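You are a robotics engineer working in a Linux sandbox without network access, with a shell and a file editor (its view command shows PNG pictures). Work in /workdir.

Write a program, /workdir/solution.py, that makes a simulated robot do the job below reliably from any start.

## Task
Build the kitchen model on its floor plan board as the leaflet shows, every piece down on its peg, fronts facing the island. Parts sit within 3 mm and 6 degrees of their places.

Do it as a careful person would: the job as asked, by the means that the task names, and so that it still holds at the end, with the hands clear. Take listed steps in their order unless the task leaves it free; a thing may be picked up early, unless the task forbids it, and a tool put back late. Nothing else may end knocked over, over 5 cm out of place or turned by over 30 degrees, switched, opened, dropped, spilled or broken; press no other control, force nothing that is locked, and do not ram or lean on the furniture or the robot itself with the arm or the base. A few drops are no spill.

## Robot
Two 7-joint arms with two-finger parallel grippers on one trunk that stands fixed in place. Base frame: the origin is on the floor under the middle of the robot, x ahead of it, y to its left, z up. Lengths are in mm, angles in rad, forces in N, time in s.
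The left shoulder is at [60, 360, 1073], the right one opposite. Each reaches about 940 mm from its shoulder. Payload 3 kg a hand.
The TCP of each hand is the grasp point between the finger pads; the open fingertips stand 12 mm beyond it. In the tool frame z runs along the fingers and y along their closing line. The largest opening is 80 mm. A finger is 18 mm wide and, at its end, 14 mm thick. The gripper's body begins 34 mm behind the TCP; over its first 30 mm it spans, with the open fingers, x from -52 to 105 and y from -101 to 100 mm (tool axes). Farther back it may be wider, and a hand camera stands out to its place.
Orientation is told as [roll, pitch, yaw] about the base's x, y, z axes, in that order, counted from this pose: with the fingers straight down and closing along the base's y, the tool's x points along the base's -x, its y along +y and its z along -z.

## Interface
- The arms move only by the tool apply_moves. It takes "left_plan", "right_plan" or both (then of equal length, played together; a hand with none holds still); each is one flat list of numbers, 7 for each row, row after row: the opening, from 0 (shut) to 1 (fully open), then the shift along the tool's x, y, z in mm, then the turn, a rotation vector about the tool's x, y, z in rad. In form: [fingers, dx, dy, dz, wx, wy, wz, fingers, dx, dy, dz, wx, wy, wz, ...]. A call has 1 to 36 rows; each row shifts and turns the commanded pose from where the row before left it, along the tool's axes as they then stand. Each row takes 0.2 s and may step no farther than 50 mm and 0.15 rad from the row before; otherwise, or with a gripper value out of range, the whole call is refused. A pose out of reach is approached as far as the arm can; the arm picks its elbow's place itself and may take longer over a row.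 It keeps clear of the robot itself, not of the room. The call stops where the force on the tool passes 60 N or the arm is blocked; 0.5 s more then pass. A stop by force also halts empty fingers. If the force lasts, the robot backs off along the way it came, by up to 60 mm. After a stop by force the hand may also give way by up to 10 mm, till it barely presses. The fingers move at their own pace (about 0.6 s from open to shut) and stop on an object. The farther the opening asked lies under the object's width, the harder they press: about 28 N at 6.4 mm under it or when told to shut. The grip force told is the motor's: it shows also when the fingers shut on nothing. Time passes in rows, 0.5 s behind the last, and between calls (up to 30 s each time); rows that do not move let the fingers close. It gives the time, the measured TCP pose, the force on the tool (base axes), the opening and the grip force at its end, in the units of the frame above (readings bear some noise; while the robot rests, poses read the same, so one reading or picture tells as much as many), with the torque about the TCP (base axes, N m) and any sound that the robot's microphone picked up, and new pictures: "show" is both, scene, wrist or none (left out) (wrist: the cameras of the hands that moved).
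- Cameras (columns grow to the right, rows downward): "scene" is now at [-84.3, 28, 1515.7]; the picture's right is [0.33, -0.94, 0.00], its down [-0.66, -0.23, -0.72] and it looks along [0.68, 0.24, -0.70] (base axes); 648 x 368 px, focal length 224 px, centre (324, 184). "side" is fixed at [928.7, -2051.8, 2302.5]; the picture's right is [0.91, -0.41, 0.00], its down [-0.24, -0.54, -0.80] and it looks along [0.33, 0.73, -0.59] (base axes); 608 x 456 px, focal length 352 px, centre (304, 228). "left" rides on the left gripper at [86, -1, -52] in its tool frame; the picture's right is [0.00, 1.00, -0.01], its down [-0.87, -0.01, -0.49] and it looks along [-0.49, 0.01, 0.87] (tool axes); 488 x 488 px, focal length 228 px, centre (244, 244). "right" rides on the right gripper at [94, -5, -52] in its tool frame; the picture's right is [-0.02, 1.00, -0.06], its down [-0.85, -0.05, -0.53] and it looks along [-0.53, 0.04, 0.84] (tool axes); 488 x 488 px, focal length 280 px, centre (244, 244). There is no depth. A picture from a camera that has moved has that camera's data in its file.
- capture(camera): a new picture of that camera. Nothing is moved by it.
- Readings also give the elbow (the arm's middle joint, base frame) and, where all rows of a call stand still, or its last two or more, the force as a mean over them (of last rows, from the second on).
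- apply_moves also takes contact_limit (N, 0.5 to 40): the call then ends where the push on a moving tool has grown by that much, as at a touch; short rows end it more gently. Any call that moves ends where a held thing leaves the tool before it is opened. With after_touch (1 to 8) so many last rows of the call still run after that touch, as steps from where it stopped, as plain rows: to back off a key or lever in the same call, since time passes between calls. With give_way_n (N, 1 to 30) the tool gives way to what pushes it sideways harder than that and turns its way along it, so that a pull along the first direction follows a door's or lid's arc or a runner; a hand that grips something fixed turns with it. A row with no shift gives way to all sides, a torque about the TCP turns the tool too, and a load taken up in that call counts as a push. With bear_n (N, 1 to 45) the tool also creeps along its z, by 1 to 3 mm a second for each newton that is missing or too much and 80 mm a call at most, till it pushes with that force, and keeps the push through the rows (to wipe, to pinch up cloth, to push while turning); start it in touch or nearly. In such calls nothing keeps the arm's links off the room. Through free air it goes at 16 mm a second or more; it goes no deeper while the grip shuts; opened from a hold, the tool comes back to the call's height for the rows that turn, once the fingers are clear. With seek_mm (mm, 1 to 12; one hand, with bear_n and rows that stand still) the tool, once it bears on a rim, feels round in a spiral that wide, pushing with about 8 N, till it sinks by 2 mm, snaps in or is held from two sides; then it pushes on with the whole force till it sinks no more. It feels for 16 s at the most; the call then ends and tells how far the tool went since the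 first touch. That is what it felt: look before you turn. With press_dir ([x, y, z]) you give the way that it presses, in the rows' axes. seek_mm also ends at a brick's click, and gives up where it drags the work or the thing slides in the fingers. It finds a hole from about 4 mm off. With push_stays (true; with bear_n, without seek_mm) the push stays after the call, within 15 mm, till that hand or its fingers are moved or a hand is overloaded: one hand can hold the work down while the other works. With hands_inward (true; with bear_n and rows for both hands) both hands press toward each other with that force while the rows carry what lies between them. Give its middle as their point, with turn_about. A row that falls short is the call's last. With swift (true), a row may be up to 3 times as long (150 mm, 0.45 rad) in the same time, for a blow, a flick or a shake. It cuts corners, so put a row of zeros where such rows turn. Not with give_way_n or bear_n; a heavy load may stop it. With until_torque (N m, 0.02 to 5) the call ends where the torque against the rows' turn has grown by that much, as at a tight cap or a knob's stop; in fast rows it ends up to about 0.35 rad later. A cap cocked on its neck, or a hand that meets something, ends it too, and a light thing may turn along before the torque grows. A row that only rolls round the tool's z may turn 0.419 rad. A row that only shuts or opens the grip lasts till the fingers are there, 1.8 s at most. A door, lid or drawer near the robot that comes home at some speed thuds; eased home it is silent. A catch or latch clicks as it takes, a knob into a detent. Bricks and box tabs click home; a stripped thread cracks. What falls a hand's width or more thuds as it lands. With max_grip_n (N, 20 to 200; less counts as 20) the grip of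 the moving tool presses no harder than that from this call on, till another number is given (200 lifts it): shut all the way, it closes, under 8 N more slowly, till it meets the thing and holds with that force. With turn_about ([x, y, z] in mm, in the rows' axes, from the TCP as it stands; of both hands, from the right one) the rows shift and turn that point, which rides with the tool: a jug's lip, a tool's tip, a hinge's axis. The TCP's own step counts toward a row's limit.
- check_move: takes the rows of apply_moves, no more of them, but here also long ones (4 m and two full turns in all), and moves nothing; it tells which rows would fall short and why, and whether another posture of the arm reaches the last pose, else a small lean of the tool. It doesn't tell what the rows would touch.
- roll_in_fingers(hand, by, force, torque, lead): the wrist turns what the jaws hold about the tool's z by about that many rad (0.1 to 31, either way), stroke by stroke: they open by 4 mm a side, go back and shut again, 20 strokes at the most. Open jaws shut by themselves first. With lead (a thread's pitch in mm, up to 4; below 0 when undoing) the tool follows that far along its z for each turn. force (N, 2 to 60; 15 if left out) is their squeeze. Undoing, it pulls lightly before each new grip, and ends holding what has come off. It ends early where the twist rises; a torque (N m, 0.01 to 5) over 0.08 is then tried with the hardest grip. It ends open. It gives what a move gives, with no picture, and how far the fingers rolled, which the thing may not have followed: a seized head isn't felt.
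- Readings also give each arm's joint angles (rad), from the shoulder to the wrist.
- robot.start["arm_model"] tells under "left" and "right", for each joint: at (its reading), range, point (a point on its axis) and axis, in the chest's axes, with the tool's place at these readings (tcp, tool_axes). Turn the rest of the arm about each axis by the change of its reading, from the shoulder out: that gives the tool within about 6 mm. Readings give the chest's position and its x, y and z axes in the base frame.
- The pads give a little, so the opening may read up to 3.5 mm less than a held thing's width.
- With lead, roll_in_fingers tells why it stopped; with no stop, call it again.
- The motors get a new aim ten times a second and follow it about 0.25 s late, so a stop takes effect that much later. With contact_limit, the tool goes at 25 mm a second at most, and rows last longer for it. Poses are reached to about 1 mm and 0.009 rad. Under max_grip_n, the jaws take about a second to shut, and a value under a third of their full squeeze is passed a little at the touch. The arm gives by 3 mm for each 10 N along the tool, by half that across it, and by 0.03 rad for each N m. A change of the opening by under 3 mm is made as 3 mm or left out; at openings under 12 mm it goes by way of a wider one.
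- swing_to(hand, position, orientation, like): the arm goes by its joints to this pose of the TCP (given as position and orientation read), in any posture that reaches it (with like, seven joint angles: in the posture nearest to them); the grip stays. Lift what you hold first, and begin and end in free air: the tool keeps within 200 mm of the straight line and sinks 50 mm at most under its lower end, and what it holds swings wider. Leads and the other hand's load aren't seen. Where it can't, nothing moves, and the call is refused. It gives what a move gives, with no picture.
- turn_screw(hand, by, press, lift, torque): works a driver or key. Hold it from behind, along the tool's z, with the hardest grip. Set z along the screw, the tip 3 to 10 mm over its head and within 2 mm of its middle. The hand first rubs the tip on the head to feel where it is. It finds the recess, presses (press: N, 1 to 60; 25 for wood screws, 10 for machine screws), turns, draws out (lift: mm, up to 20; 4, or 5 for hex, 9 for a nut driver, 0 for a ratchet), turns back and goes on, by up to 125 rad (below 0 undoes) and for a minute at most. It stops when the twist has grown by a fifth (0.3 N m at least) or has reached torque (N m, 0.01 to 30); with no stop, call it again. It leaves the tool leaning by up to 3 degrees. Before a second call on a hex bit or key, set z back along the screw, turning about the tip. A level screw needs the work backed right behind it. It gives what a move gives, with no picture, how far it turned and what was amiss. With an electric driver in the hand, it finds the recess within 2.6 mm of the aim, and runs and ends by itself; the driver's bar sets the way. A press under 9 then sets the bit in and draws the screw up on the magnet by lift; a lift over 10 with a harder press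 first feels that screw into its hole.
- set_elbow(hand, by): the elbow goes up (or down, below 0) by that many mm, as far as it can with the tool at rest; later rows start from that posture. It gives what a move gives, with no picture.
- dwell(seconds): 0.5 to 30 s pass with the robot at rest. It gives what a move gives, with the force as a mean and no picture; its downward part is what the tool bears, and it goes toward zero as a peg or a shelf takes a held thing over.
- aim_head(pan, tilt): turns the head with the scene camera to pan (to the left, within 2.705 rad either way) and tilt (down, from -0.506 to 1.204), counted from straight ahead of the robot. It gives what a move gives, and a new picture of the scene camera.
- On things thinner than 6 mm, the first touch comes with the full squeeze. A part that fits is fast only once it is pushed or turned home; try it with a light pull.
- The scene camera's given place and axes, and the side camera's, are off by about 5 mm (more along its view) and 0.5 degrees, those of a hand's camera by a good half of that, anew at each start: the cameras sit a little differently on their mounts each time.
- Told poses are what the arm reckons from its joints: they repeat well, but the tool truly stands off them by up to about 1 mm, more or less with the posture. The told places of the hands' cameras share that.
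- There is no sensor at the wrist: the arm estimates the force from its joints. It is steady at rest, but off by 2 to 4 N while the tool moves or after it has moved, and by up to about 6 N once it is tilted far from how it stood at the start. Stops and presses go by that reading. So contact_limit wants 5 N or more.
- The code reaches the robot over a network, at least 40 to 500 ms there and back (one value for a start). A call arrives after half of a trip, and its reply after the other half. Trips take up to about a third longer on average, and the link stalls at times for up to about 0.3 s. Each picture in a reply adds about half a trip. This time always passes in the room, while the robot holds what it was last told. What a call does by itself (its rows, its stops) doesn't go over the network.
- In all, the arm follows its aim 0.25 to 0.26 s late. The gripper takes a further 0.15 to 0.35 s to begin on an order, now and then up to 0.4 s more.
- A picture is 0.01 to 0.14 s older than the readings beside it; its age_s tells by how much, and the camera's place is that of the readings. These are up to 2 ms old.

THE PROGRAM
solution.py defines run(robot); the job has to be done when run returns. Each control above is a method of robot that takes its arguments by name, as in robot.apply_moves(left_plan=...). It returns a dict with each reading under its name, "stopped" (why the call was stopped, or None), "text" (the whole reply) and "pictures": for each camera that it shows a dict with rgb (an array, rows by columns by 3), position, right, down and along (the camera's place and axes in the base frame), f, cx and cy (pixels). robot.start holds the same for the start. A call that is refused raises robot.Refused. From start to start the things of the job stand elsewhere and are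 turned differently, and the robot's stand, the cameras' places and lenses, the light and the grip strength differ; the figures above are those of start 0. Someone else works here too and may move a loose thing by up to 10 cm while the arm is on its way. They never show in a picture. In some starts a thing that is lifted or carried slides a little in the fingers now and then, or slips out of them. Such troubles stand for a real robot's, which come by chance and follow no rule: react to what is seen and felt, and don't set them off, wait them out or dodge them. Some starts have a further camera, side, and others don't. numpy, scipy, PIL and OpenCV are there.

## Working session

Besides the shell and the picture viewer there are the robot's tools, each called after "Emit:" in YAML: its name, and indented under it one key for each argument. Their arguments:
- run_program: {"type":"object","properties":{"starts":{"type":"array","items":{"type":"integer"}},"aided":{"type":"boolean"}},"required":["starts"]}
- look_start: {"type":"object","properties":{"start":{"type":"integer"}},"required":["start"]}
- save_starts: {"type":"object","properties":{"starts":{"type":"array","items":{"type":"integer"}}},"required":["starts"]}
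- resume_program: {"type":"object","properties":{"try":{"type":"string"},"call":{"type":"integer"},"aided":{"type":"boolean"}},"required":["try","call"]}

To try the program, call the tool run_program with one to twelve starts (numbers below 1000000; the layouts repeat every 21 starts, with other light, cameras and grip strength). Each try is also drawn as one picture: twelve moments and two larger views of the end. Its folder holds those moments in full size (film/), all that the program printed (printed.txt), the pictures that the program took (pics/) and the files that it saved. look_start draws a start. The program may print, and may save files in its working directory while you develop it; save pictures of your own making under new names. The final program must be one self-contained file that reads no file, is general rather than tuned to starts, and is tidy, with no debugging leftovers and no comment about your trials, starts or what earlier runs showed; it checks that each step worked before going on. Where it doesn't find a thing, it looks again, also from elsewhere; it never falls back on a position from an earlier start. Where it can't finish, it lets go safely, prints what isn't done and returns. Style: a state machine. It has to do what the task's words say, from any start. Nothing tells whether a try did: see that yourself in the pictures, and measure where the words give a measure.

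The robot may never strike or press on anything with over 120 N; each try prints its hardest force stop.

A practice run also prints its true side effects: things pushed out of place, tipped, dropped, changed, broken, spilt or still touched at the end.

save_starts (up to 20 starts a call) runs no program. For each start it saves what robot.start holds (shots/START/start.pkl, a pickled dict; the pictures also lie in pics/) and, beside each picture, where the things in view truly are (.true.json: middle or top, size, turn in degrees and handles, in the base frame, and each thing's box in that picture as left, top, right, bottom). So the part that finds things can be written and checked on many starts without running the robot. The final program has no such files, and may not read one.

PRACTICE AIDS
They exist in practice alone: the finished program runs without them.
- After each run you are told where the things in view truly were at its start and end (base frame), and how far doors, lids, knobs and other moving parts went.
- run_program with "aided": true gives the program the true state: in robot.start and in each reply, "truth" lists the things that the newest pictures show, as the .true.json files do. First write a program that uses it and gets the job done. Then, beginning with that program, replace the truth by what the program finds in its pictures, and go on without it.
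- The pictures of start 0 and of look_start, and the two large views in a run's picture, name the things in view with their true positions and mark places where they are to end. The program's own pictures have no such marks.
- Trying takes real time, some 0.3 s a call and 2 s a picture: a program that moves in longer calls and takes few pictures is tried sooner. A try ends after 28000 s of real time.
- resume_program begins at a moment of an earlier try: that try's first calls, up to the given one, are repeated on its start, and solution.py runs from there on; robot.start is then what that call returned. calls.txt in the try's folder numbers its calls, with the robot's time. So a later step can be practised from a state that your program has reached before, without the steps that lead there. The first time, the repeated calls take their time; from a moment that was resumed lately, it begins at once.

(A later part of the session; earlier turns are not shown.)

```bash
cd /workdir/dev; cat src/15_model.py src/35_hunt.py; cat exp3.py
```

```text
# ---------------------------------------------------------------- the kit, at its nominal size
# A piece's frame stands on its underside: x along its width, its front towards -y.
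# The board's frame has x along the back row and y towards that row.

BOARD_SIZE, BOARD_TOP = (270, 210), 12.0
PEG_INSET, PEG_HEIGHT, PIN_RADIUS = 11.2, 6.5, 2.7
DEPTH, LOW, TALL = 30.0, 46.0, 108.0
TABLE_SIZE, USUAL_HEIGHT = (606, 958), 740.0

CABINETS = {    # width, height, then x, y and turn on the board
    "corner": (32, LOW, -106, 68.5, 0), "narrow cabinet": (38, LOW, -70, 68.5, 0),
    "drawers": (26, LOW, -37, 68.5, 0), "dishwasher": (29, LOW, -107, 38, np.pi / 2),
    "sink": (44, LOW, -107, 0.5, np.pi / 2), "wide cabinet": (54, LOW, -107, -49.5, np.pi / 2),
    "microwave": (30, TALL, -8, 68.5, 0), "fridge": (52, TALL, 34, 68.5, 0),
    "oven": (35, TALL, 78.5, 68.5, 0), "pantry": (25, TALL, 109.5, 68.5, 0)}
SEATS = {name: pose((x, y, BOARD_TOP), rot_z(turn)) for name, (_, _, x, y, turn) in CABINETS.items()}
SEATS.update({"wall": pose((-73, 92.5, BOARD_TOP)), "island": pose((12, -15.5, BOARD_TOP)),
              "slab": pose((12, -19, BOARD_TOP + 37)), "hob": pose((12, -4.5, BOARD_TOP + 47.5)),
              "bowl": pose((12, -31.7, BOARD_TOP + 47.5)),
              "left stool": pose((-9, -71.5, BOARD_TOP)), "right stool": pose((33, -71.5, BOARD_TOP))})
FOOTPRINTS = {name: (sizes[0], DEPTH) for name, sizes in CABINETS.items()}
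FOOTPRINTS.update({"wall": (98, 16), "island": (76, 44)})
STOOLS = ("left stool", "right stool")
ORDER = ("corner", "narrow cabinet", "drawers", "dishwasher", "sink", "wide cabinet", "wall", "microwave", "fridge",
         "oven", "pantry", "island", "slab", "bowl", "hob", *STOOLS)
CARRIERS = {"slab": "island", "bowl": "slab", "hob": "slab"}
FAMILIES = (ORDER[7:11], ("wall",), ("island",), ORDER[:6], ("slab",), ("hob",), ("bowl",), STOOLS, ("rest",))
FRONTS = {      # handles and panels: x, width, lower and upper end
    "narrow cabinet": [(-3.5, 2, 25, 38), (3.5, 2, 25, 38)], "sink": [(-3.5, 2, 25, 38), (3.5, 2, 25, 38)],
    "drawers": [(0, 13, 35, 37), (0, 13, 22, 24), (0, 13, 10, 12)], "dishwasher": [(0, 27, 4.5, 36)],
    "wide cabinet": [(-13, 2, 25, 38), (5, 2, 25, 38), (23, 2, 25, 38)], "pantry": [(8, 2, 42, 64)],
    "microwave": [(0, 27, 55, 79), (-2.8, 16, 60.5, 74), (9, 4, 60.5, 74)],
    "oven": [(0, 32, 16.5, 81), (0, 22, 51, 66), (0, 22, 23, 37.5)],
    "fridge": [(0, 48, 91, 104), (0, 2, 5, 90.5), (-3.5, 2, 43, 64), (3.5, 2, 43, 64)]}


def peg_outline(name, inset):
    width, depth = FOOTPRINTS[name]
    return apply(SEATS[name], lifted(rectangle(width - inset, depth - inset), 0))[:, :2]


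def board_shape():
    shape = Shape(4.0).prism(rectangle(*BOARD_SIZE), 0, BOARD_TOP)
    for name in FOOTPRINTS:
        shape.printed(peg_outline(name, 0.5), BOARD_TOP)
        shape.prism(peg_outline(name, PEG_INSET), BOARD_TOP, BOARD_TOP + (15 if name == "wall" else 5.4), "wood")
    for name in STOOLS:
        shape.printed(circle(9.7, *SEATS[name][:2, 3]), BOARD_TOP)
        shape.prism(circle(PIN_RADIUS, *SEATS[name][:2, 3], sides=8), BOARD_TOP, BOARD_TOP + 5, "wood")
    return shape


def cabinet_shape(name):
    width, height = CABINETS[name][:2]
    outline = rectangle(width, DEPTH)
    if height == TALL:
        shape, top = Shape().prism(outline, 0, TALL, "dark"), TALL
    else:
        top = LOW - 3.5
        shape = Shape().prism(outline, 0, top, "dark", UP).prism(outline, top, LOW, "stone", -UP)
    if name == "sink":
        shape.uncover(shape.skin[:, 1, 2] > 0.9)
    return shape.fronted(FRONTS[name], top) if name in FRONTS else shape


def island_shape():
    shape = Shape().prism(rectangle(76, 44), 0, 43, "dark")
    rims = [span for side in (-1, 1) for span in ((27.5 * side, 38 * side, -22, 22, 36, 43),
                                                  (-38, 38, 13.8 * side, 22 * side, 36, 43))]
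    shape.boxes = Boxes.spanning((-38, 38, -22, 22, 0, 36.5), *rims)
    return shape


def slab_shape():
    x = np.linspace(-41, 41, 7)
    plate = np.concatenate([np.column_stack([x, -28.5 + 7 * (x / 41) ** 2]),
                            [[41.1, 3], [41, 28.5], [14, 28.6], [-14, 28.6], [-41, 28.5], [-41.1, 3]]])
    return (Shape(2.0).prism(rectangle(54, 26, 0, 3.5), 0, 6).prism(plate, 6, 10.5, "stone")
            .prism(rectangle(35, 12, 0, 14.5), 10.5, 15, "wood").prism(circle(2.5, 0, -12.7, 8), 10.5, 15, "wood"))


def hob_shape():
    shape = Shape(2.5).prism(rectangle(49.4, 23.5), 0, 9, "steel").printed(rectangle(11.6, 18.3), 9, "dark")
    for x, y in itertools.product((-15, 15), (-5, 5)):
        shape.printed(circle(4.7, x, y, 8), 9, "dark")
    shape.key = shape.boxes, "stone"
    return shape


SHAPES = {name: cabinet_shape(name) for name in CABINETS}
SHAPES.update({
    "wall": Shape(4.0).prism(rectangle(98, 16), 0, TALL, "plain").prism(rectangle(98, 14, 0, -15), 68, TALL, "dark",
                                                                        (0, 1, 0)),
    "island": island_shape(), "slab": slab_shape(), "hob": hob_shape(),
    "bowl": Shape().prism(circle(7.9), 5.8, 14.9, "blue", -UP, circle(8.8)).prism(circle(7.4), 0, 5.8, "blue", UP),
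    "rest": Shape(4.0).prism(rectangle(104, 52), 0, 8.5, "wood").prism(rectangle(90, 6), 8.5, 27)})
SHAPES.update(dict.fromkeys(STOOLS, Shape().prism(circle(10), 0, 1.6, "steel", UP)
                            .prism(circle(10), 1.6, 8, "steel", -UP, circle(5)).prism(circle(2.4, sides=8), 8, 29, "steel")
                            .prism(circle(9.9), 29.2, 37.4, "red")))
BOARD, PADS = board_shape(), pads_shape()
TABLE = Shape(12.0).prism(rectangle(*TABLE_SIZE), -1, 0, "plain")
LEAFLET_PLACE = pose((70, -35, 0))
LEAFLET = Boxes.spanning((0, 160, -440, 0, 0, 325)).at(pose(R=rot([0, 0.52, 0])))
BACKSTOP = 478.0            # the room's wall runs along the table's left edge
ROOM = Boxes.spanning(      # round the table: the room's wall, and the things on the other tables
    (-1500, 1500, BACKSTOP, 700, -700, 1500), (-200, 900, -900, -560, -40, 320), (303, 900, -900, 480, -40, 320))


def kit_at(scale):
    """The shapes of a kit of that size; the wall's wooden rest isn't part of the model."""
    return {name: shape if name == "rest" else shape.scaled(scale) for name, shape in {**SHAPES, "board": BOARD}.items()}


def peg_height(name):
    return 16.0 if name == "wall" else PEG_HEIGHT


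def turns_alike(name):
    """In how many turns about its upright axis a piece looks and fits the same."""
    return 24 if name in ("bowl", *STOOLS) else 2 if name in ("corner", "island", "hob", "rest") else 1


def standing_turns(name):
    """The ways a piece can be set down and picked up again, upright first."""
    rolls = {"wall": (0, 180, -90), "slab": (0, 180), "bowl": (0, 80, 180), "rest": (0,)}.get(
        name, (0, 90, 180) if turns_alike(name) > 1 else (0, 90, -90, 180))
    sideways = () if turns_alike(name) > 2 or name in ("slab", "rest", "hob") else (90, -90)[:3 - turns_alike(name)]
    return [rot([np.radians(a), 0, 0]) for a in rolls] + [rot([0, np.radians(a), 0]) for a in sideways]


def best_shots(shots, shape, T, blockers, count=6):
    """A few shots that show the shape from close by and from different sides."""
    points = apply(T, shape.middle + 0.4 * CORNER_SIGNS * shape.size)
    shares = np.array([shot.sees(points, blockers, 6).mean() for shot in shots])
    rays = np.array([shot.eye - points.mean(0) for shot in shots]).reshape(-1, 3)
    worth, chosen = np.sqrt(shares) / np.maximum(np.linalg.norm(rays, axis=1), 200), []
    while len(chosen) < count and worth.max(initial=0) > bool(chosen) / 900:
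        i = worth.argmax()
        chosen.append(shots[i])
        worth *= np.clip(np.linalg.norm(unit(rays) - unit(rays[i]), axis=1) / 0.6, 0, 1) ** 0.5
    return chosen


def upright(T):
    return T[2, 2] > 0.99


def settle(shots, name, shape, guess, blockers):
    """The fits near a guess, tried also turned by quarters, the best first: merit and pose."""
    middle, fits = apply(guess, shape.middle), []
    shots = best_shots(shots, shape, guess, blockers, 7)
    sides = np.sort(shape.size[np.argsort(np.abs(guess[2, :3]))[:2]])
    alike = turns_alike(name) if abs(guess[2, 2]) > 0.99 else 1
    propped = name == "wall" and guess[2, 1] > 0.9
    spread = [4, 4, 3 * propped, 0.08 * propped, 0.08 * propped, 0.15 * (alike < 3)]
    for yaw in np.arange(0, 6.2 / alike, np.pi / 2 if sides[1] < 1.3 * sides[0] else np.pi)[:1 if propped else 4]:
        T = fit_pose(shots, shape, nudged(guess, np.array([0, 0, 0, 0, 0, yaw]), middle), blockers, spread, (4, 2.5, 1.5))
        fits.append((merit_of(shots, shape, T, blockers), T))
    return sorted(fits, key=lambda fit: -fit[0])


def refit(shots, name, shape, T, blockers):
    """The fit near a pose: at its height and lean, unless the shots clearly show others. Gives merit and pose."""
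    yaw = 0.1 * (turns_alike(name) < 3 or not upright(T))
    level = fit_pose(shots, shape, T, blockers, [3, 3, 0, 0, 0, yaw], (5, 3, 1.5))
    merit = merit_of(shots, shape, level, blockers, True)
    leans = [np.zeros(3), *(0.2 * QUARTERS @ rot_z(-yaw_of(T)))][:1 if merit > 0.6 else 5]
    guesses = [nudged(level, np.array([0, 0, 2 * lean.any(), *lean]), apply(level, shape.middle)) for lean in leans]
    leaning = max((fit_pose(shots, shape, guess, blockers, [4, 4, 5, 0.15, 0.15, yaw], (8, 6, 4, 2.5, 1.5))
                   for guess in guesses), key=lambda fit: merit_of(shots, shape, fit, blockers))
    other = merit_of(shots, shape, leaning, blockers, True)
    log("  refit", name, len(shots), merit, other, six(inv(level) @ leaning))  #DEV
    return (other, leaning) if other > max(merit + 0.15, 0.4) else (merit, level)


def sag_of(shape, held, down):
    """How far a held piece can slide that way (in the tool frame) and still be between the pads."""
    return np.clip(8 - np.min(apply(held, shape.hull) @ down), 0, 30)


def fit_slide(shot, shape, held, blockers):
    """The pose of a held piece in the tool frame if the shot clearly shows that it has slid, else None."""
    down = unit(-shot.tool[2, :3] * [1, 0, 1])

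    def fitted(drop, turn, spread, reaches):
        guess = shot.tool @ pose(R=rot([0, turn, 0])) @ shifted(held, drop * down)
        return fit_pose([shot], shape, guess, blockers, spread, reaches, shot.tool)

    def likelihood(fit):
        change = inv(shot.tool) @ fit @ inv(held)
        drop = max(0, change[:3, 3] @ down)
        return (merit_of([shot], shape, fit, blockers) - np.sum((change[:3, 3] - drop * down) ** 2) / 25 ** 2
                - min(drop, 8) / 250 - (apart(change, np.eye(4))[1] / 1.5) ** 2)

    starts = [(0, turn) for turn in (0, -0.15, 0.15, -0.3, 0.3)]
    starts += itertools.product(np.arange(5, sag_of(shape, held, down), 6), (0, -0.2, 0.2))
    kept = fitted(0, 0, [0.3, 0.3, 0.3, 0.002, 0.004, 0.002], (3, 2, 1.5))
    slid = max([kept] + [fitted(*start, [3, 0.3, 3, 0.002, 0.1, 0.002], (12, 8, 5, 3, 1.5)) for start in starts], key=likelihood)
    before, after = (merit_of([shot], shape, fit, blockers, True) for fit in (kept, slid))
    now = pinched(inv(shot.tool) @ slid @ inv(held)) @ held
    moved = np.linalg.norm(apply(now, shape.hull) - apply(held, shape.hull), axis=1).max()
    log("held", before, six(inv(shot.tool) @ kept @ inv(held)), after, six(now @ inv(held)), moved)  #DEV
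    fit_slide.last = before, after, moved, now  #DEV
    return now if moved > 1.8 and after > max(before + 0.1, 0.45) else None


class Search:
    """Looks for pieces in a set of shots, wherever these show nothing that is known already."""

    STEP, MARGIN = 2.5, 60

    def __init__(self, shots, scene):
        self.shots, self.scene = shots, scene
        half = np.array(TABLE_SIZE) / 2 + 10
        self.grid = np.float32(apply(scene.table, level_grid(-half, half, self.STEP, 0)) * [1, 1, 0])
        self.free = [shot.free_of(scene.screens() + scene.boxes("board")[1:]) for shot in shots]
        self.soft = [cv2.GaussianBlur(shot.rgb, (0, 0), 1.0) for shot in shots]
        self._layers = {}

    def layer(self, tone, height):
        """For each place at that height, how much the shots show that tone there, or which way their edges run.

        The map has an empty margin round the grid.
        """
        key = tone, 3 * round(height / 3)
        if key not in self._layers:
            points, total, weights = self.grid + key[1] * UP, 0.0, 0.03
            for shot, free, soft in zip(self.shots, self.free, self.soft):
                pixels = shot.project(points)
                weight = sample(free, pixels) * np.minimum(1, 300 / np.linalg.norm(points - shot.eye, axis=2)) ** 3
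                if tone == "edge":
                    dy, dx = np.gradient(np.log(np.float32(sample(soft, pixels)) + 20), axis=(0, 1))
                    values = np.sum((dx + 1j * dy) ** 2, 2) / (np.sum(dx * dx + dy * dy, 2) + 0.045 ** 2)
                else:
                    values = shot.likeness(tone, pixels)
                total, weights = total + weight * values, weights + weight
            self._layers[key] = np.pad(total / weights, self.MARGIN).astype(np.complex64 if tone == "edge" else np.float32)
        return self._layers[key]

    def filled(self, shape, T):
        """For each place, how well the key part of a shape that rests like T could have its middle there."""
        box, tone = shape.key[0].at(T), shape.key[1]
        if box.top() < shape.boxes.at(T).top() - 10 and tone == "dark":
            return ndimage.gaussian_filter(self.layer("plain", box.top()), 6)
        tones = ("dark", "stone") if tone == "dark" else (tone,)
        shares = (0.85 if "plain" in shape.tones else -0.55, 0.85)
        low, high = (np.minimum(1, sum(self.layer(tone, box.centres[0, 2] + share * box.extents()[0, 2])
                                       for tone in tones)) for share in shares)
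        if tone == "wood":      # the wall may hide all of its rest but one end
            return ndimage.maximum_filter(ndimage.gaussian_filter(np.sqrt(low * high), 1.5), 41)
        blur = 0.45 * box.extents()[0, :2].min() / self.STEP
        return ndimage.gaussian_filter(np.sqrt(low * high), blur, mode="constant")

    def guesses(self, name, R, floor, count):
        """Rough poses of a piece that rests at that height with orientation R, bar a turn, each with a score."""
        shape = self.scene.kit[name]
        T = shape.resting(R, floor * UP)
        T = shifted(T, -shape.key[0].at(T).centres[0] * [1, 1, 0])
        filled = self.filled(shape, T)[self.MARGIN:-self.MARGIN, self.MARGIN:-self.MARGIN]
        rows, columns = np.nonzero(filled > 0.35)
        places = self.grid[rows, columns] + shape.key[0].at(T).centres
        free = self.scene.pieces("rest").distances(places) > 0.3 * shape.size.min()
        free &= (self.scene.floor_at(places) < floor + 2) & (self.scene.floor_at(places, 25) > floor - 11)
        rows, columns = rows[free], columns[free]
        rims = shape.samples[np.abs(shape.samples[:, 1] @ R[2]) < 0.4]
        rims = rims[~shape.cores.hide(shape.middle + 1e5 * R[2], rims[:, 0])]
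        rims = rims[::max(1, len(rims) // 48)]
        points, tangents = apply(T, rims[:, 0]), rims[:, 1] @ R.T @ [1, 1j, 0]
        weights = np.where((rims[:, 2:4] @ R[2]).max(1) > 0.9, 1.0, 0.6)
        layers = [self.layer("edge", z).ravel() for z in points[:, 2]]
        patches = shape.skin[:, 1] @ R[2] > 0.9
        patches &= ~np.isin(shape.skin_tones, (shape.key[1], "plain", "stone"))
        spots = apply(T, shape.skin[patches, 0])
        tones = [self.layer(tone, z).ravel() for tone, z in zip(shape.skin_tones[patches], spots[:, 2])]
        stride = self.grid.shape[1] + 2 * self.MARGIN
        cells = (rows + self.MARGIN) * stride + columns + self.MARGIN
        alike = max(turns_alike(name), 2 * (name in CABINETS)) if abs(R[2, 2]) > 0.99 else 1
        yaws = np.arange(0, 6.27 / alike, min(0.26, 8 / np.linalg.norm(np.abs(R[:2]) @ shape.size)))
        scores = np.zeros((len(yaws), len(cells)), np.float32)
        for score, turn in zip(scores, np.exp(1j * yaws)):
            offsets = np.round(points @ [1, 1j, 0] * turn / self.STEP)
            for layer, offset, way in zip(layers, offsets, np.complex64(weights * np.conj(tangents * turn) ** 2)):
                score -= (layer[cells + int(offset.imag * stride + offset.real)] * way).real
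            for layer, offset in zip(tones, np.round(spots @ [1, 1j, 0] * turn / self.STEP)):
                score += 0.4 * weights.sum() / len(spots) * layer[cells + int(offset.imag * stride + offset.real)]
        best = (0.1 + scores.max(0) / weights.sum()) * np.minimum(filled[rows, columns], 0.6 if len(spots) else 0.8)
        for _ in range(min(count, len(cells))):
            i = best.argmax()
            if best[i] > 0.05:
                turn = self.scene.table[:3, :3] @ rot_z(yaws[scores[:, i].argmax()])
                yield best[i], pose(self.grid[rows[i], columns[i]], turn) @ T
            best[np.hypot(rows - rows[i], columns - columns[i]) * self.STEP < max(22, 0.4 * np.median(shape.size))] = 0

    def candidates(self, name, ways, count):
        """The best fits of a piece that rests in one of these ways (orientation, height): merit and pose."""
        guesses = sorted((g for way in ways for g in self.guesses(name, *way, count)), key=lambda g: -g[0])
        return [settle(self.shots, name, self.scene.kit[name], T, self.scene.screens())[0]
                for score, T in guesses[:count + len(ways)] if score > 0.45 * guesses[0][0]]

    def plausible(self, name, merit, T):
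        """A fit has to be on the table and clear of known pieces, and one of a fallen piece the more striking."""
        cores = self.scene.kit[name].cores.at(T)
        return (merit > (0.17 if upright(T) or name == "wall" else 0.3)
                and self.scene.top(200).distances(cores.corners().reshape(-1, 3)).max() < 12
                and cores.gap(self.scene.pieces("rest", *STOOLS)) > -5)

    def find(self, names, ways):
        """Shares the places that fit out among pieces that look alike; gives merit and pose by name."""
        found = [(merit, i, T) for i, name in enumerate(names)
                 for merit, T in self.candidates(name, ways(name), len(names) + 1) if self.plausible(name, merit, T)]
        sites, best = [], {}
        for merit, i, T in sorted(found, key=lambda fit: -fit[0]):
            boxes = self.scene.boxes(names[i], T)
            j = next((j for j, site in enumerate(sites) if site.gap(boxes) < -3), len(sites))
            sites += [boxes] * (j == len(sites))
            best.setdefault((i, j), (merit, T))
        merits = np.zeros((len(names), len(sites)))
        for (i, j), (merit, _) in best.items():
            merits[i, j] = merit
        log(names, merits.round(2).tolist())  #DEV
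        return {names[i]: best[i, j] for i, j in zip(*linear_sum_assignment(-merits)) if (i, j) in best}

CAP = 900
class Test(Job):
    def choose(self):
        if self.lookout.doubts or self.leads:
            return State.SEARCH
        self.move = None
        if 'wall' not in self.scene.poses or 'wall' in self.scene.seated:
            return State.FINISH
        self.planner.proposal = lambda via: self.planner.plan('wall')
        self.move = self.planner.next_move()
        return State.REACH if self.move else State.FINISH
def run(robot):
    Test(spy(robot)).run()
```

```bash
cd /workdir/dev; cat src/62_lookout.py; cat ed.py; grep -n "stroke\|closed" ../runs/017_start26/log.txt | tail -12
```

```text
# ---------------------------------------------------------------- looking

PIECES = (*ORDER, "rest")


class Lookout:
    """Takes pictures with the hands' cameras and keeps the scene up to date by them."""

    def __init__(self, scene, arms):
        self.scene, self.arms = scene, arms
        self.chance = np.random.default_rng(0)
        self.doubts = set()     # things that a picture didn't show where they should be
        self.confirmed = {}     # how often each thing was doubted and then found unmoved

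    def park(self, arm):
        """Takes an arm home, if need be by way of a place before its shoulder."""
        body, obstacles = arm.body(arm.opening), self.scene.things() + self.scene.top()
        for x, y, z in ((0, 0, 0), (150, 150, -200), (0, 0, 0), (120, 0, -250), (0, 0, 0), (280, 250, -250)):
            if apart(arm.aim, arm.home)[0] < 5:
                return
            with contextlib.suppress(NoWay):
                arm.travel(Journey(shifted(arm.home, (x, -arm.side * y, z)), body, obstacles))
        arm.travel(Journey(arm.home, body, obstacles))

    def make_way_for(self, arm):
        self.park(self.arms[arm is self.arms[0]])

    def shoot(self, arm):
        shot = arm.shoot().balance(self.scene.table, self.scene.screens() + self.scene.boxes("board")[:1])
        record(self.scene, shot)  #DEV
        return shot

    def check(self, shot, *without):
        """What the shot should show, and doesn't, falls under doubt."""
        scene = self.scene
        for name in set(scene.poses) - set(without):
            shape, T, screens = scene.kit[name], scene.poses[name], scene.screens(name)
            if np.linalg.norm(shot.eye - T[:3, 3]) < 350 and share_in_view(shot, shape, T, screens) > 0.45:
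                share, due = agreement([shot], shape, T, screens, slack_of(shot, scene.middle(name)), True)
                tones = ramp(skin_likeness([shot], shape, T, screens), 0.1, 0.5)
                presence = (share * due + 3) / (due + 4) * (0.55 + 0.45 * tones)
                if presence < 0.6: log("  presence", name, presence, due, share_in_view(shot, shape, T, screens))  #DEV
                if presence < (0.17 if name in scene.seated else 0.36) - 0.1 * self.confirmed.get(name, 0):
                    log("doubt", name, presence)  #DEV
                    self.doubts.add(name)

    def fit_base(self, name, shot):
        """Fits the board and the thing that has the piece's peg anew, by a shot from above that peg."""
        scene = self.scene
        for base in filter(None, ("board", CARRIERS.get(name))):
            T = fit_pose([shot], scene.kit[base], scene.poses[base], scene.screens(base), [1, 1, 0, 0, 0, 0.01],
                         (6, 4, 2.5, 1.5), pose(scene.seat(name)[:3, 3]))
            log("base", base, six(inv(scene.seat(name)) @ T @ inv(scene.poses[base]) @ scene.seat(name)), agreement([shot], scene.kit[base], T, scene.screens(base)))  #DEV
            share, due = agreement([shot], scene.kit[base], T, scene.screens(base), 1.5)
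            if share > 0.4 and due > (60 if base == "board" else 15):
                scene.update(base, T)

    def look(self, points, ways, count, near, arms=None):
        """Takes up to that many shots that show the points, each from about its way and that near."""
        room, screens, shots = self.scene.things() + self.scene.headroom(), self.scene.screens(), []
        views = [(arm, tool) for arm in arms or self.arms for tool in arm.viewpoints(self.chance, points, ways, near, room)]
        worth = np.zeros((len(views) + 1, len(points)))
        for row, (arm, tool) in zip(worth, views):
            shot = arm.preview(tool)
            rays = shot.eye - points
            row[:] = (np.minimum(1, near / np.linalg.norm(rays, axis=1)) ** 3 * ramp(np.sum(unit(rays) * ways, 1), 0.6, 0.9)
                      * (1 - apart(arm.aim, tool)[0] / 5000 - apart(arm.aim, tool)[1] / 40))
            row[row > 0.05] *= shot.sees(points[row > 0.05], screens, 25)
        seen = np.full(len(points), 0.05)
        for _ in range(3):
            chosen = best_cover(worth, seen, count - len(shots))
            for arm in sorted(self.arms, key=lambda arm: arm.aim[2, 3]):
                todo = [i for i in chosen if views[i][0] is arm]
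                while todo:
                    i = min(todo, key=lambda i: len(arm.sweep(arm.aim, views[i][1])))
                    todo.remove(i)
                    if self.visit(*views[i]):
                        shots.append(self.shoot(arm))
                        seen = np.maximum(seen, worth[i])
                    worth[i] = 0
        log("look", len(views), len(shots), seen.mean())  #DEV
        return shots

    def visit(self, arm, tool):
        try:
            self.make_way_for(arm)
            arm.opening = FULL_GAP
            arm.travel(Journey(tool, arm.body(FULL_GAP), self.scene.things() + self.scene.headroom()))
        except NoWay as trouble:
            log("visit", trouble, six(tool))  #DEV
            return False
        return True

    def look_at_board(self, arm):
        """Shots of the board from all round, to calibrate that hand's camera by."""
        corners = apply(self.scene.board, lifted(rectangle(170, 130), BOARD_TOP + 8))
        ways = unit(lifted(circle(0.9, sides=6), 1))
        return self.look(np.repeat(corners, len(ways), 0), np.tile(ways, (4, 1)), 6, 280, [arm])

    def look_over(self, places=None, radius=140.0):
        """Shots of the table, or only of its parts round some places, from all sides."""
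        scene, half = self.scene, np.array(TABLE_SIZE) / 2
        cells = apply(scene.table, level_grid(15 - half, half, 57, 0)).reshape(-1, 3)
        cells = cells[np.any(apply(inv(scene.leaflet), cells)[:, :2] * [-1, 1] > -50, 1)]
        if places is not None:
            distances = np.linalg.norm(cells[:, None, :2] - np.array(places)[:, :2], axis=2).min(1)
            cells = cells[distances < radius + distances.min()]
        points = np.repeat(np.concatenate([cells + 25 * UP, cells + 95 * UP]), 4, 0)
        ways = np.tile(unit(QUARTERS @ rot_z(np.pi / 4) + 1.2 * UP), (2 * len(cells), 1))
        return self.look(points, ways, 4 + len(cells) // 8, 300)

    def look_around(self, names, count):
        """Close shots of the pieces' sides."""
        scene, points, ways = self.scene, [], []
        for name in names:
            R, size = scene.poses[name][:3, :3], scene.kit[name].size
            for axis, side in itertools.product(np.argsort(np.abs(R[2]))[:2], (-1, 1)):
                points.append(scene.middle(name) + side * R[:, axis] * (size[axis] / 2 + 3))
                ways.append(unit(side * R[:, axis] + UP))
        return self.look(np.array(points), np.array(ways), count, 210)

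    def certain(self, name, shots):
        """Whether the shots show a piece well enough to tell which one it is and where its front is."""
        scene = self.scene
        shape, T, screens = scene.kit[name], scene.poses[name], scene.screens(name)
        best = best_shots(shots, shape, T, screens)
        merit, views = merit_of(best, shape, T, screens), sum(share_in_view(shot, shape, T, screens) for shot in best)
        likeness, in_view = front_likeness(shots, shape, T, screens)
        log("  certain?", name, six(T), merit, likeness, in_view)  #DEV
        if merit < (0.55 if name == "wall" else 0.35) or views < 1.5:
            return False
        if shape.marks is None or likeness * np.sqrt(in_view) > 0.38:
            return True
        others = [fit for _, fit in settle(shots, name, shape, T, screens) if apart(fit, T)[1] > 0.5]
        return in_view < 0.3 and shape.size[2] > 2 * shape.size[1] and all(
            front_missing(shots, shape, fit, screens) for fit in others)

    def review_board(self, shots):
        """Fits the board, with all that is seated, anew; looks for it afresh if the shots don't show it there."""
        scene, screens = self.scene, self.scene.screens(*self.scene.seated)
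        model = scene.kit["board"].bearing((scene.kit[name], inv(scene.board) @ scene.poses[name]) for name in scene.seated)

        def fitted(guess):
            T = fit_pose(shots, model, guess, screens, [10, 10, 0, 0, 0, 0.05], (8, 6, 4, 2.5, 1.5))
            return *agreement(shots, model, T, screens, 2.0, True), T

        share, expected, T = fitted(scene.board)
        if expected > 200 and share < 0.55:
            share, expected, T = max((fitted(guess_board(shot, scene.floor)[1]) for shot in shots), key=lambda fit: fit[0])
        log("  review board", share, expected, six(inv(scene.board) @ T))  #DEV
        self.confirm("board", apart(scene.board, T)[0] < 2)
        if expected > 200 and share >= 0.55:
            scene.update("board", T)

    def confirm(self, name, unmoved):
        self.confirmed[name] = unmoved * (self.confirmed.get(name, 0) + (name in self.doubts))

    def review(self, places, shots):
        """Fits the things near the places anew; pieces that the shots don't show there are forgotten."""
        scene = self.scene
        self.review_board(shots)
        near = [name for name in PIECES if name in scene.poses
                and any(np.linalg.norm((scene.middle(name) - place)[:2]) < 130 for place in places)]
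        for name in near:
            shape, before, screens = scene.kit[name], scene.poses[name], scene.screens(name)
            merit, T = refit(best_shots(shots, shape, before, screens), name, shape, before, screens)
            log("  review", name, merit, six(inv(before) @ T), name in scene.seated and six(inv(scene.seat(name)) @ T))  #DEV
            if front_missing(shots, shape, T, screens) and merit > 0.3:
                log("front missing", name, front_likeness(shots, shape, T, screens))  #DEV
                scene.forget(name)
            elif merit > 0.3:
                scene.poses[name] = T
                if name in scene.seated and not scene.sits(name, T, 4.5):
                    scene.unseat(name)
            elif name not in scene.seated or skin_likeness(shots, shape, before, screens) < 0.45:
                scene.forget(name)
            self.confirm(name, name in scene.poses and apart(before, T)[0] < 2)

    def ways_to_rest(self, name, fallen):
        """Orientations and heights at which to look for a piece."""
        floor = self.scene.floor
        ways = [(np.eye(3), floor)]
        if fallen:
            ways = list(itertools.product(standing_turns(name), (floor, floor + (BOARD_TOP + 2) * self.scene.scale)))
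        if name == "wall":
            ways += [(np.eye(3), floor + 9.5)] + [(rot([np.radians(roll), 0, 0]), floor) for roll in (78, 88, 98)]
        return ways

    def find(self, shots, fallen):
        """Looks in the shots for the pieces that the scene lacks; gives the names of those that are found."""
        scene, found = self.scene, []
        search = Search(shots, scene)
        for family in FAMILIES:
            names = [name for name in family if name not in scene.poses]
            for name, (_, T) in search.find(names, lambda name: self.ways_to_rest(name, fallen)).items():
                scene.poses[name] = T
                found.append(name)
        for name in found:
            shape, screens = scene.kit[name], scene.screens(name)
            T = settle(shots, name, shape, scene.poses[name], screens)[0][1]
            scene.poses[name] = refit(best_shots(shots, shape, T, screens), name, shape, T, screens)[1]
        return found


def best_cover(worth, seen, count):
    """Picks up to that many rows of worth, each time the one that adds most to what is seen."""
    chosen = []
    for _ in range(count):
        gains = np.maximum(worth - seen, 0).sum(1)
        if gains.max() > 0.1:
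            chosen.append(gains.argmax())
            seen = np.maximum(seen, worth[chosen[-1]])
    return chosen
def sub(p,*pairs):
    p='/workdir/dev/src/'+p.replace('.py','')+'.py';s=open(p).read()
    for a,b in zip(pairs[::2],pairs[1::2]):
        assert s.count(a)==1,(p,s.count(a),a)
        s=s.replace(a,b)
    open(p,'w').write(s)
def cut(p,a,b,new):
    """replace from marker a up to (not incl.) marker b (None = end)"""
    p='/workdir/dev/src/'+p.replace('.py','')+'.py';s=open(p).read();assert s.count(a)==1,(p,s.count(a),a)
    i=s.index(a);j=len(s) if b is None else s.index(b,i+1)
    open(p,'w').write(s[:i]+new+s[j:])
304:stroke touch True [-0.17  0.46 -0.32] [-0.4 -0.3  0.3]
306:stroke push False [0.17 8.07 0.08] [-0.4 -2.8  0.1]
309:stroke 80.0 True 79.9 [-0.4 -2.8 -1.2]
312:stroke 16 True 15.6 [ 0.4 -1.7  0.1]
314:closed 0.0 16.669 [ 0.5 -1.7  0.1]
349:stroke touch True [-0.07 -0.54 -0.11] [-1.  -1.3 -1.1]
351:stroke push False [-0.19  7.19 -0.01] [-0.8 -1.8 -1.2]
354:stroke 80.0 True 79.9 [ 0.6 -4.5 -0.4]
357:stroke 16 True 16.0 [ 1.9 -6.7  0.3]
360:closed 16.0 16.669 [ 1.6 -6.8  0.2]
427:closed 31.3 31.254 [-1.2 -0.7  0.8]
480:closed 31.3 31.254 [-1.  -0.1  0.1]
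```

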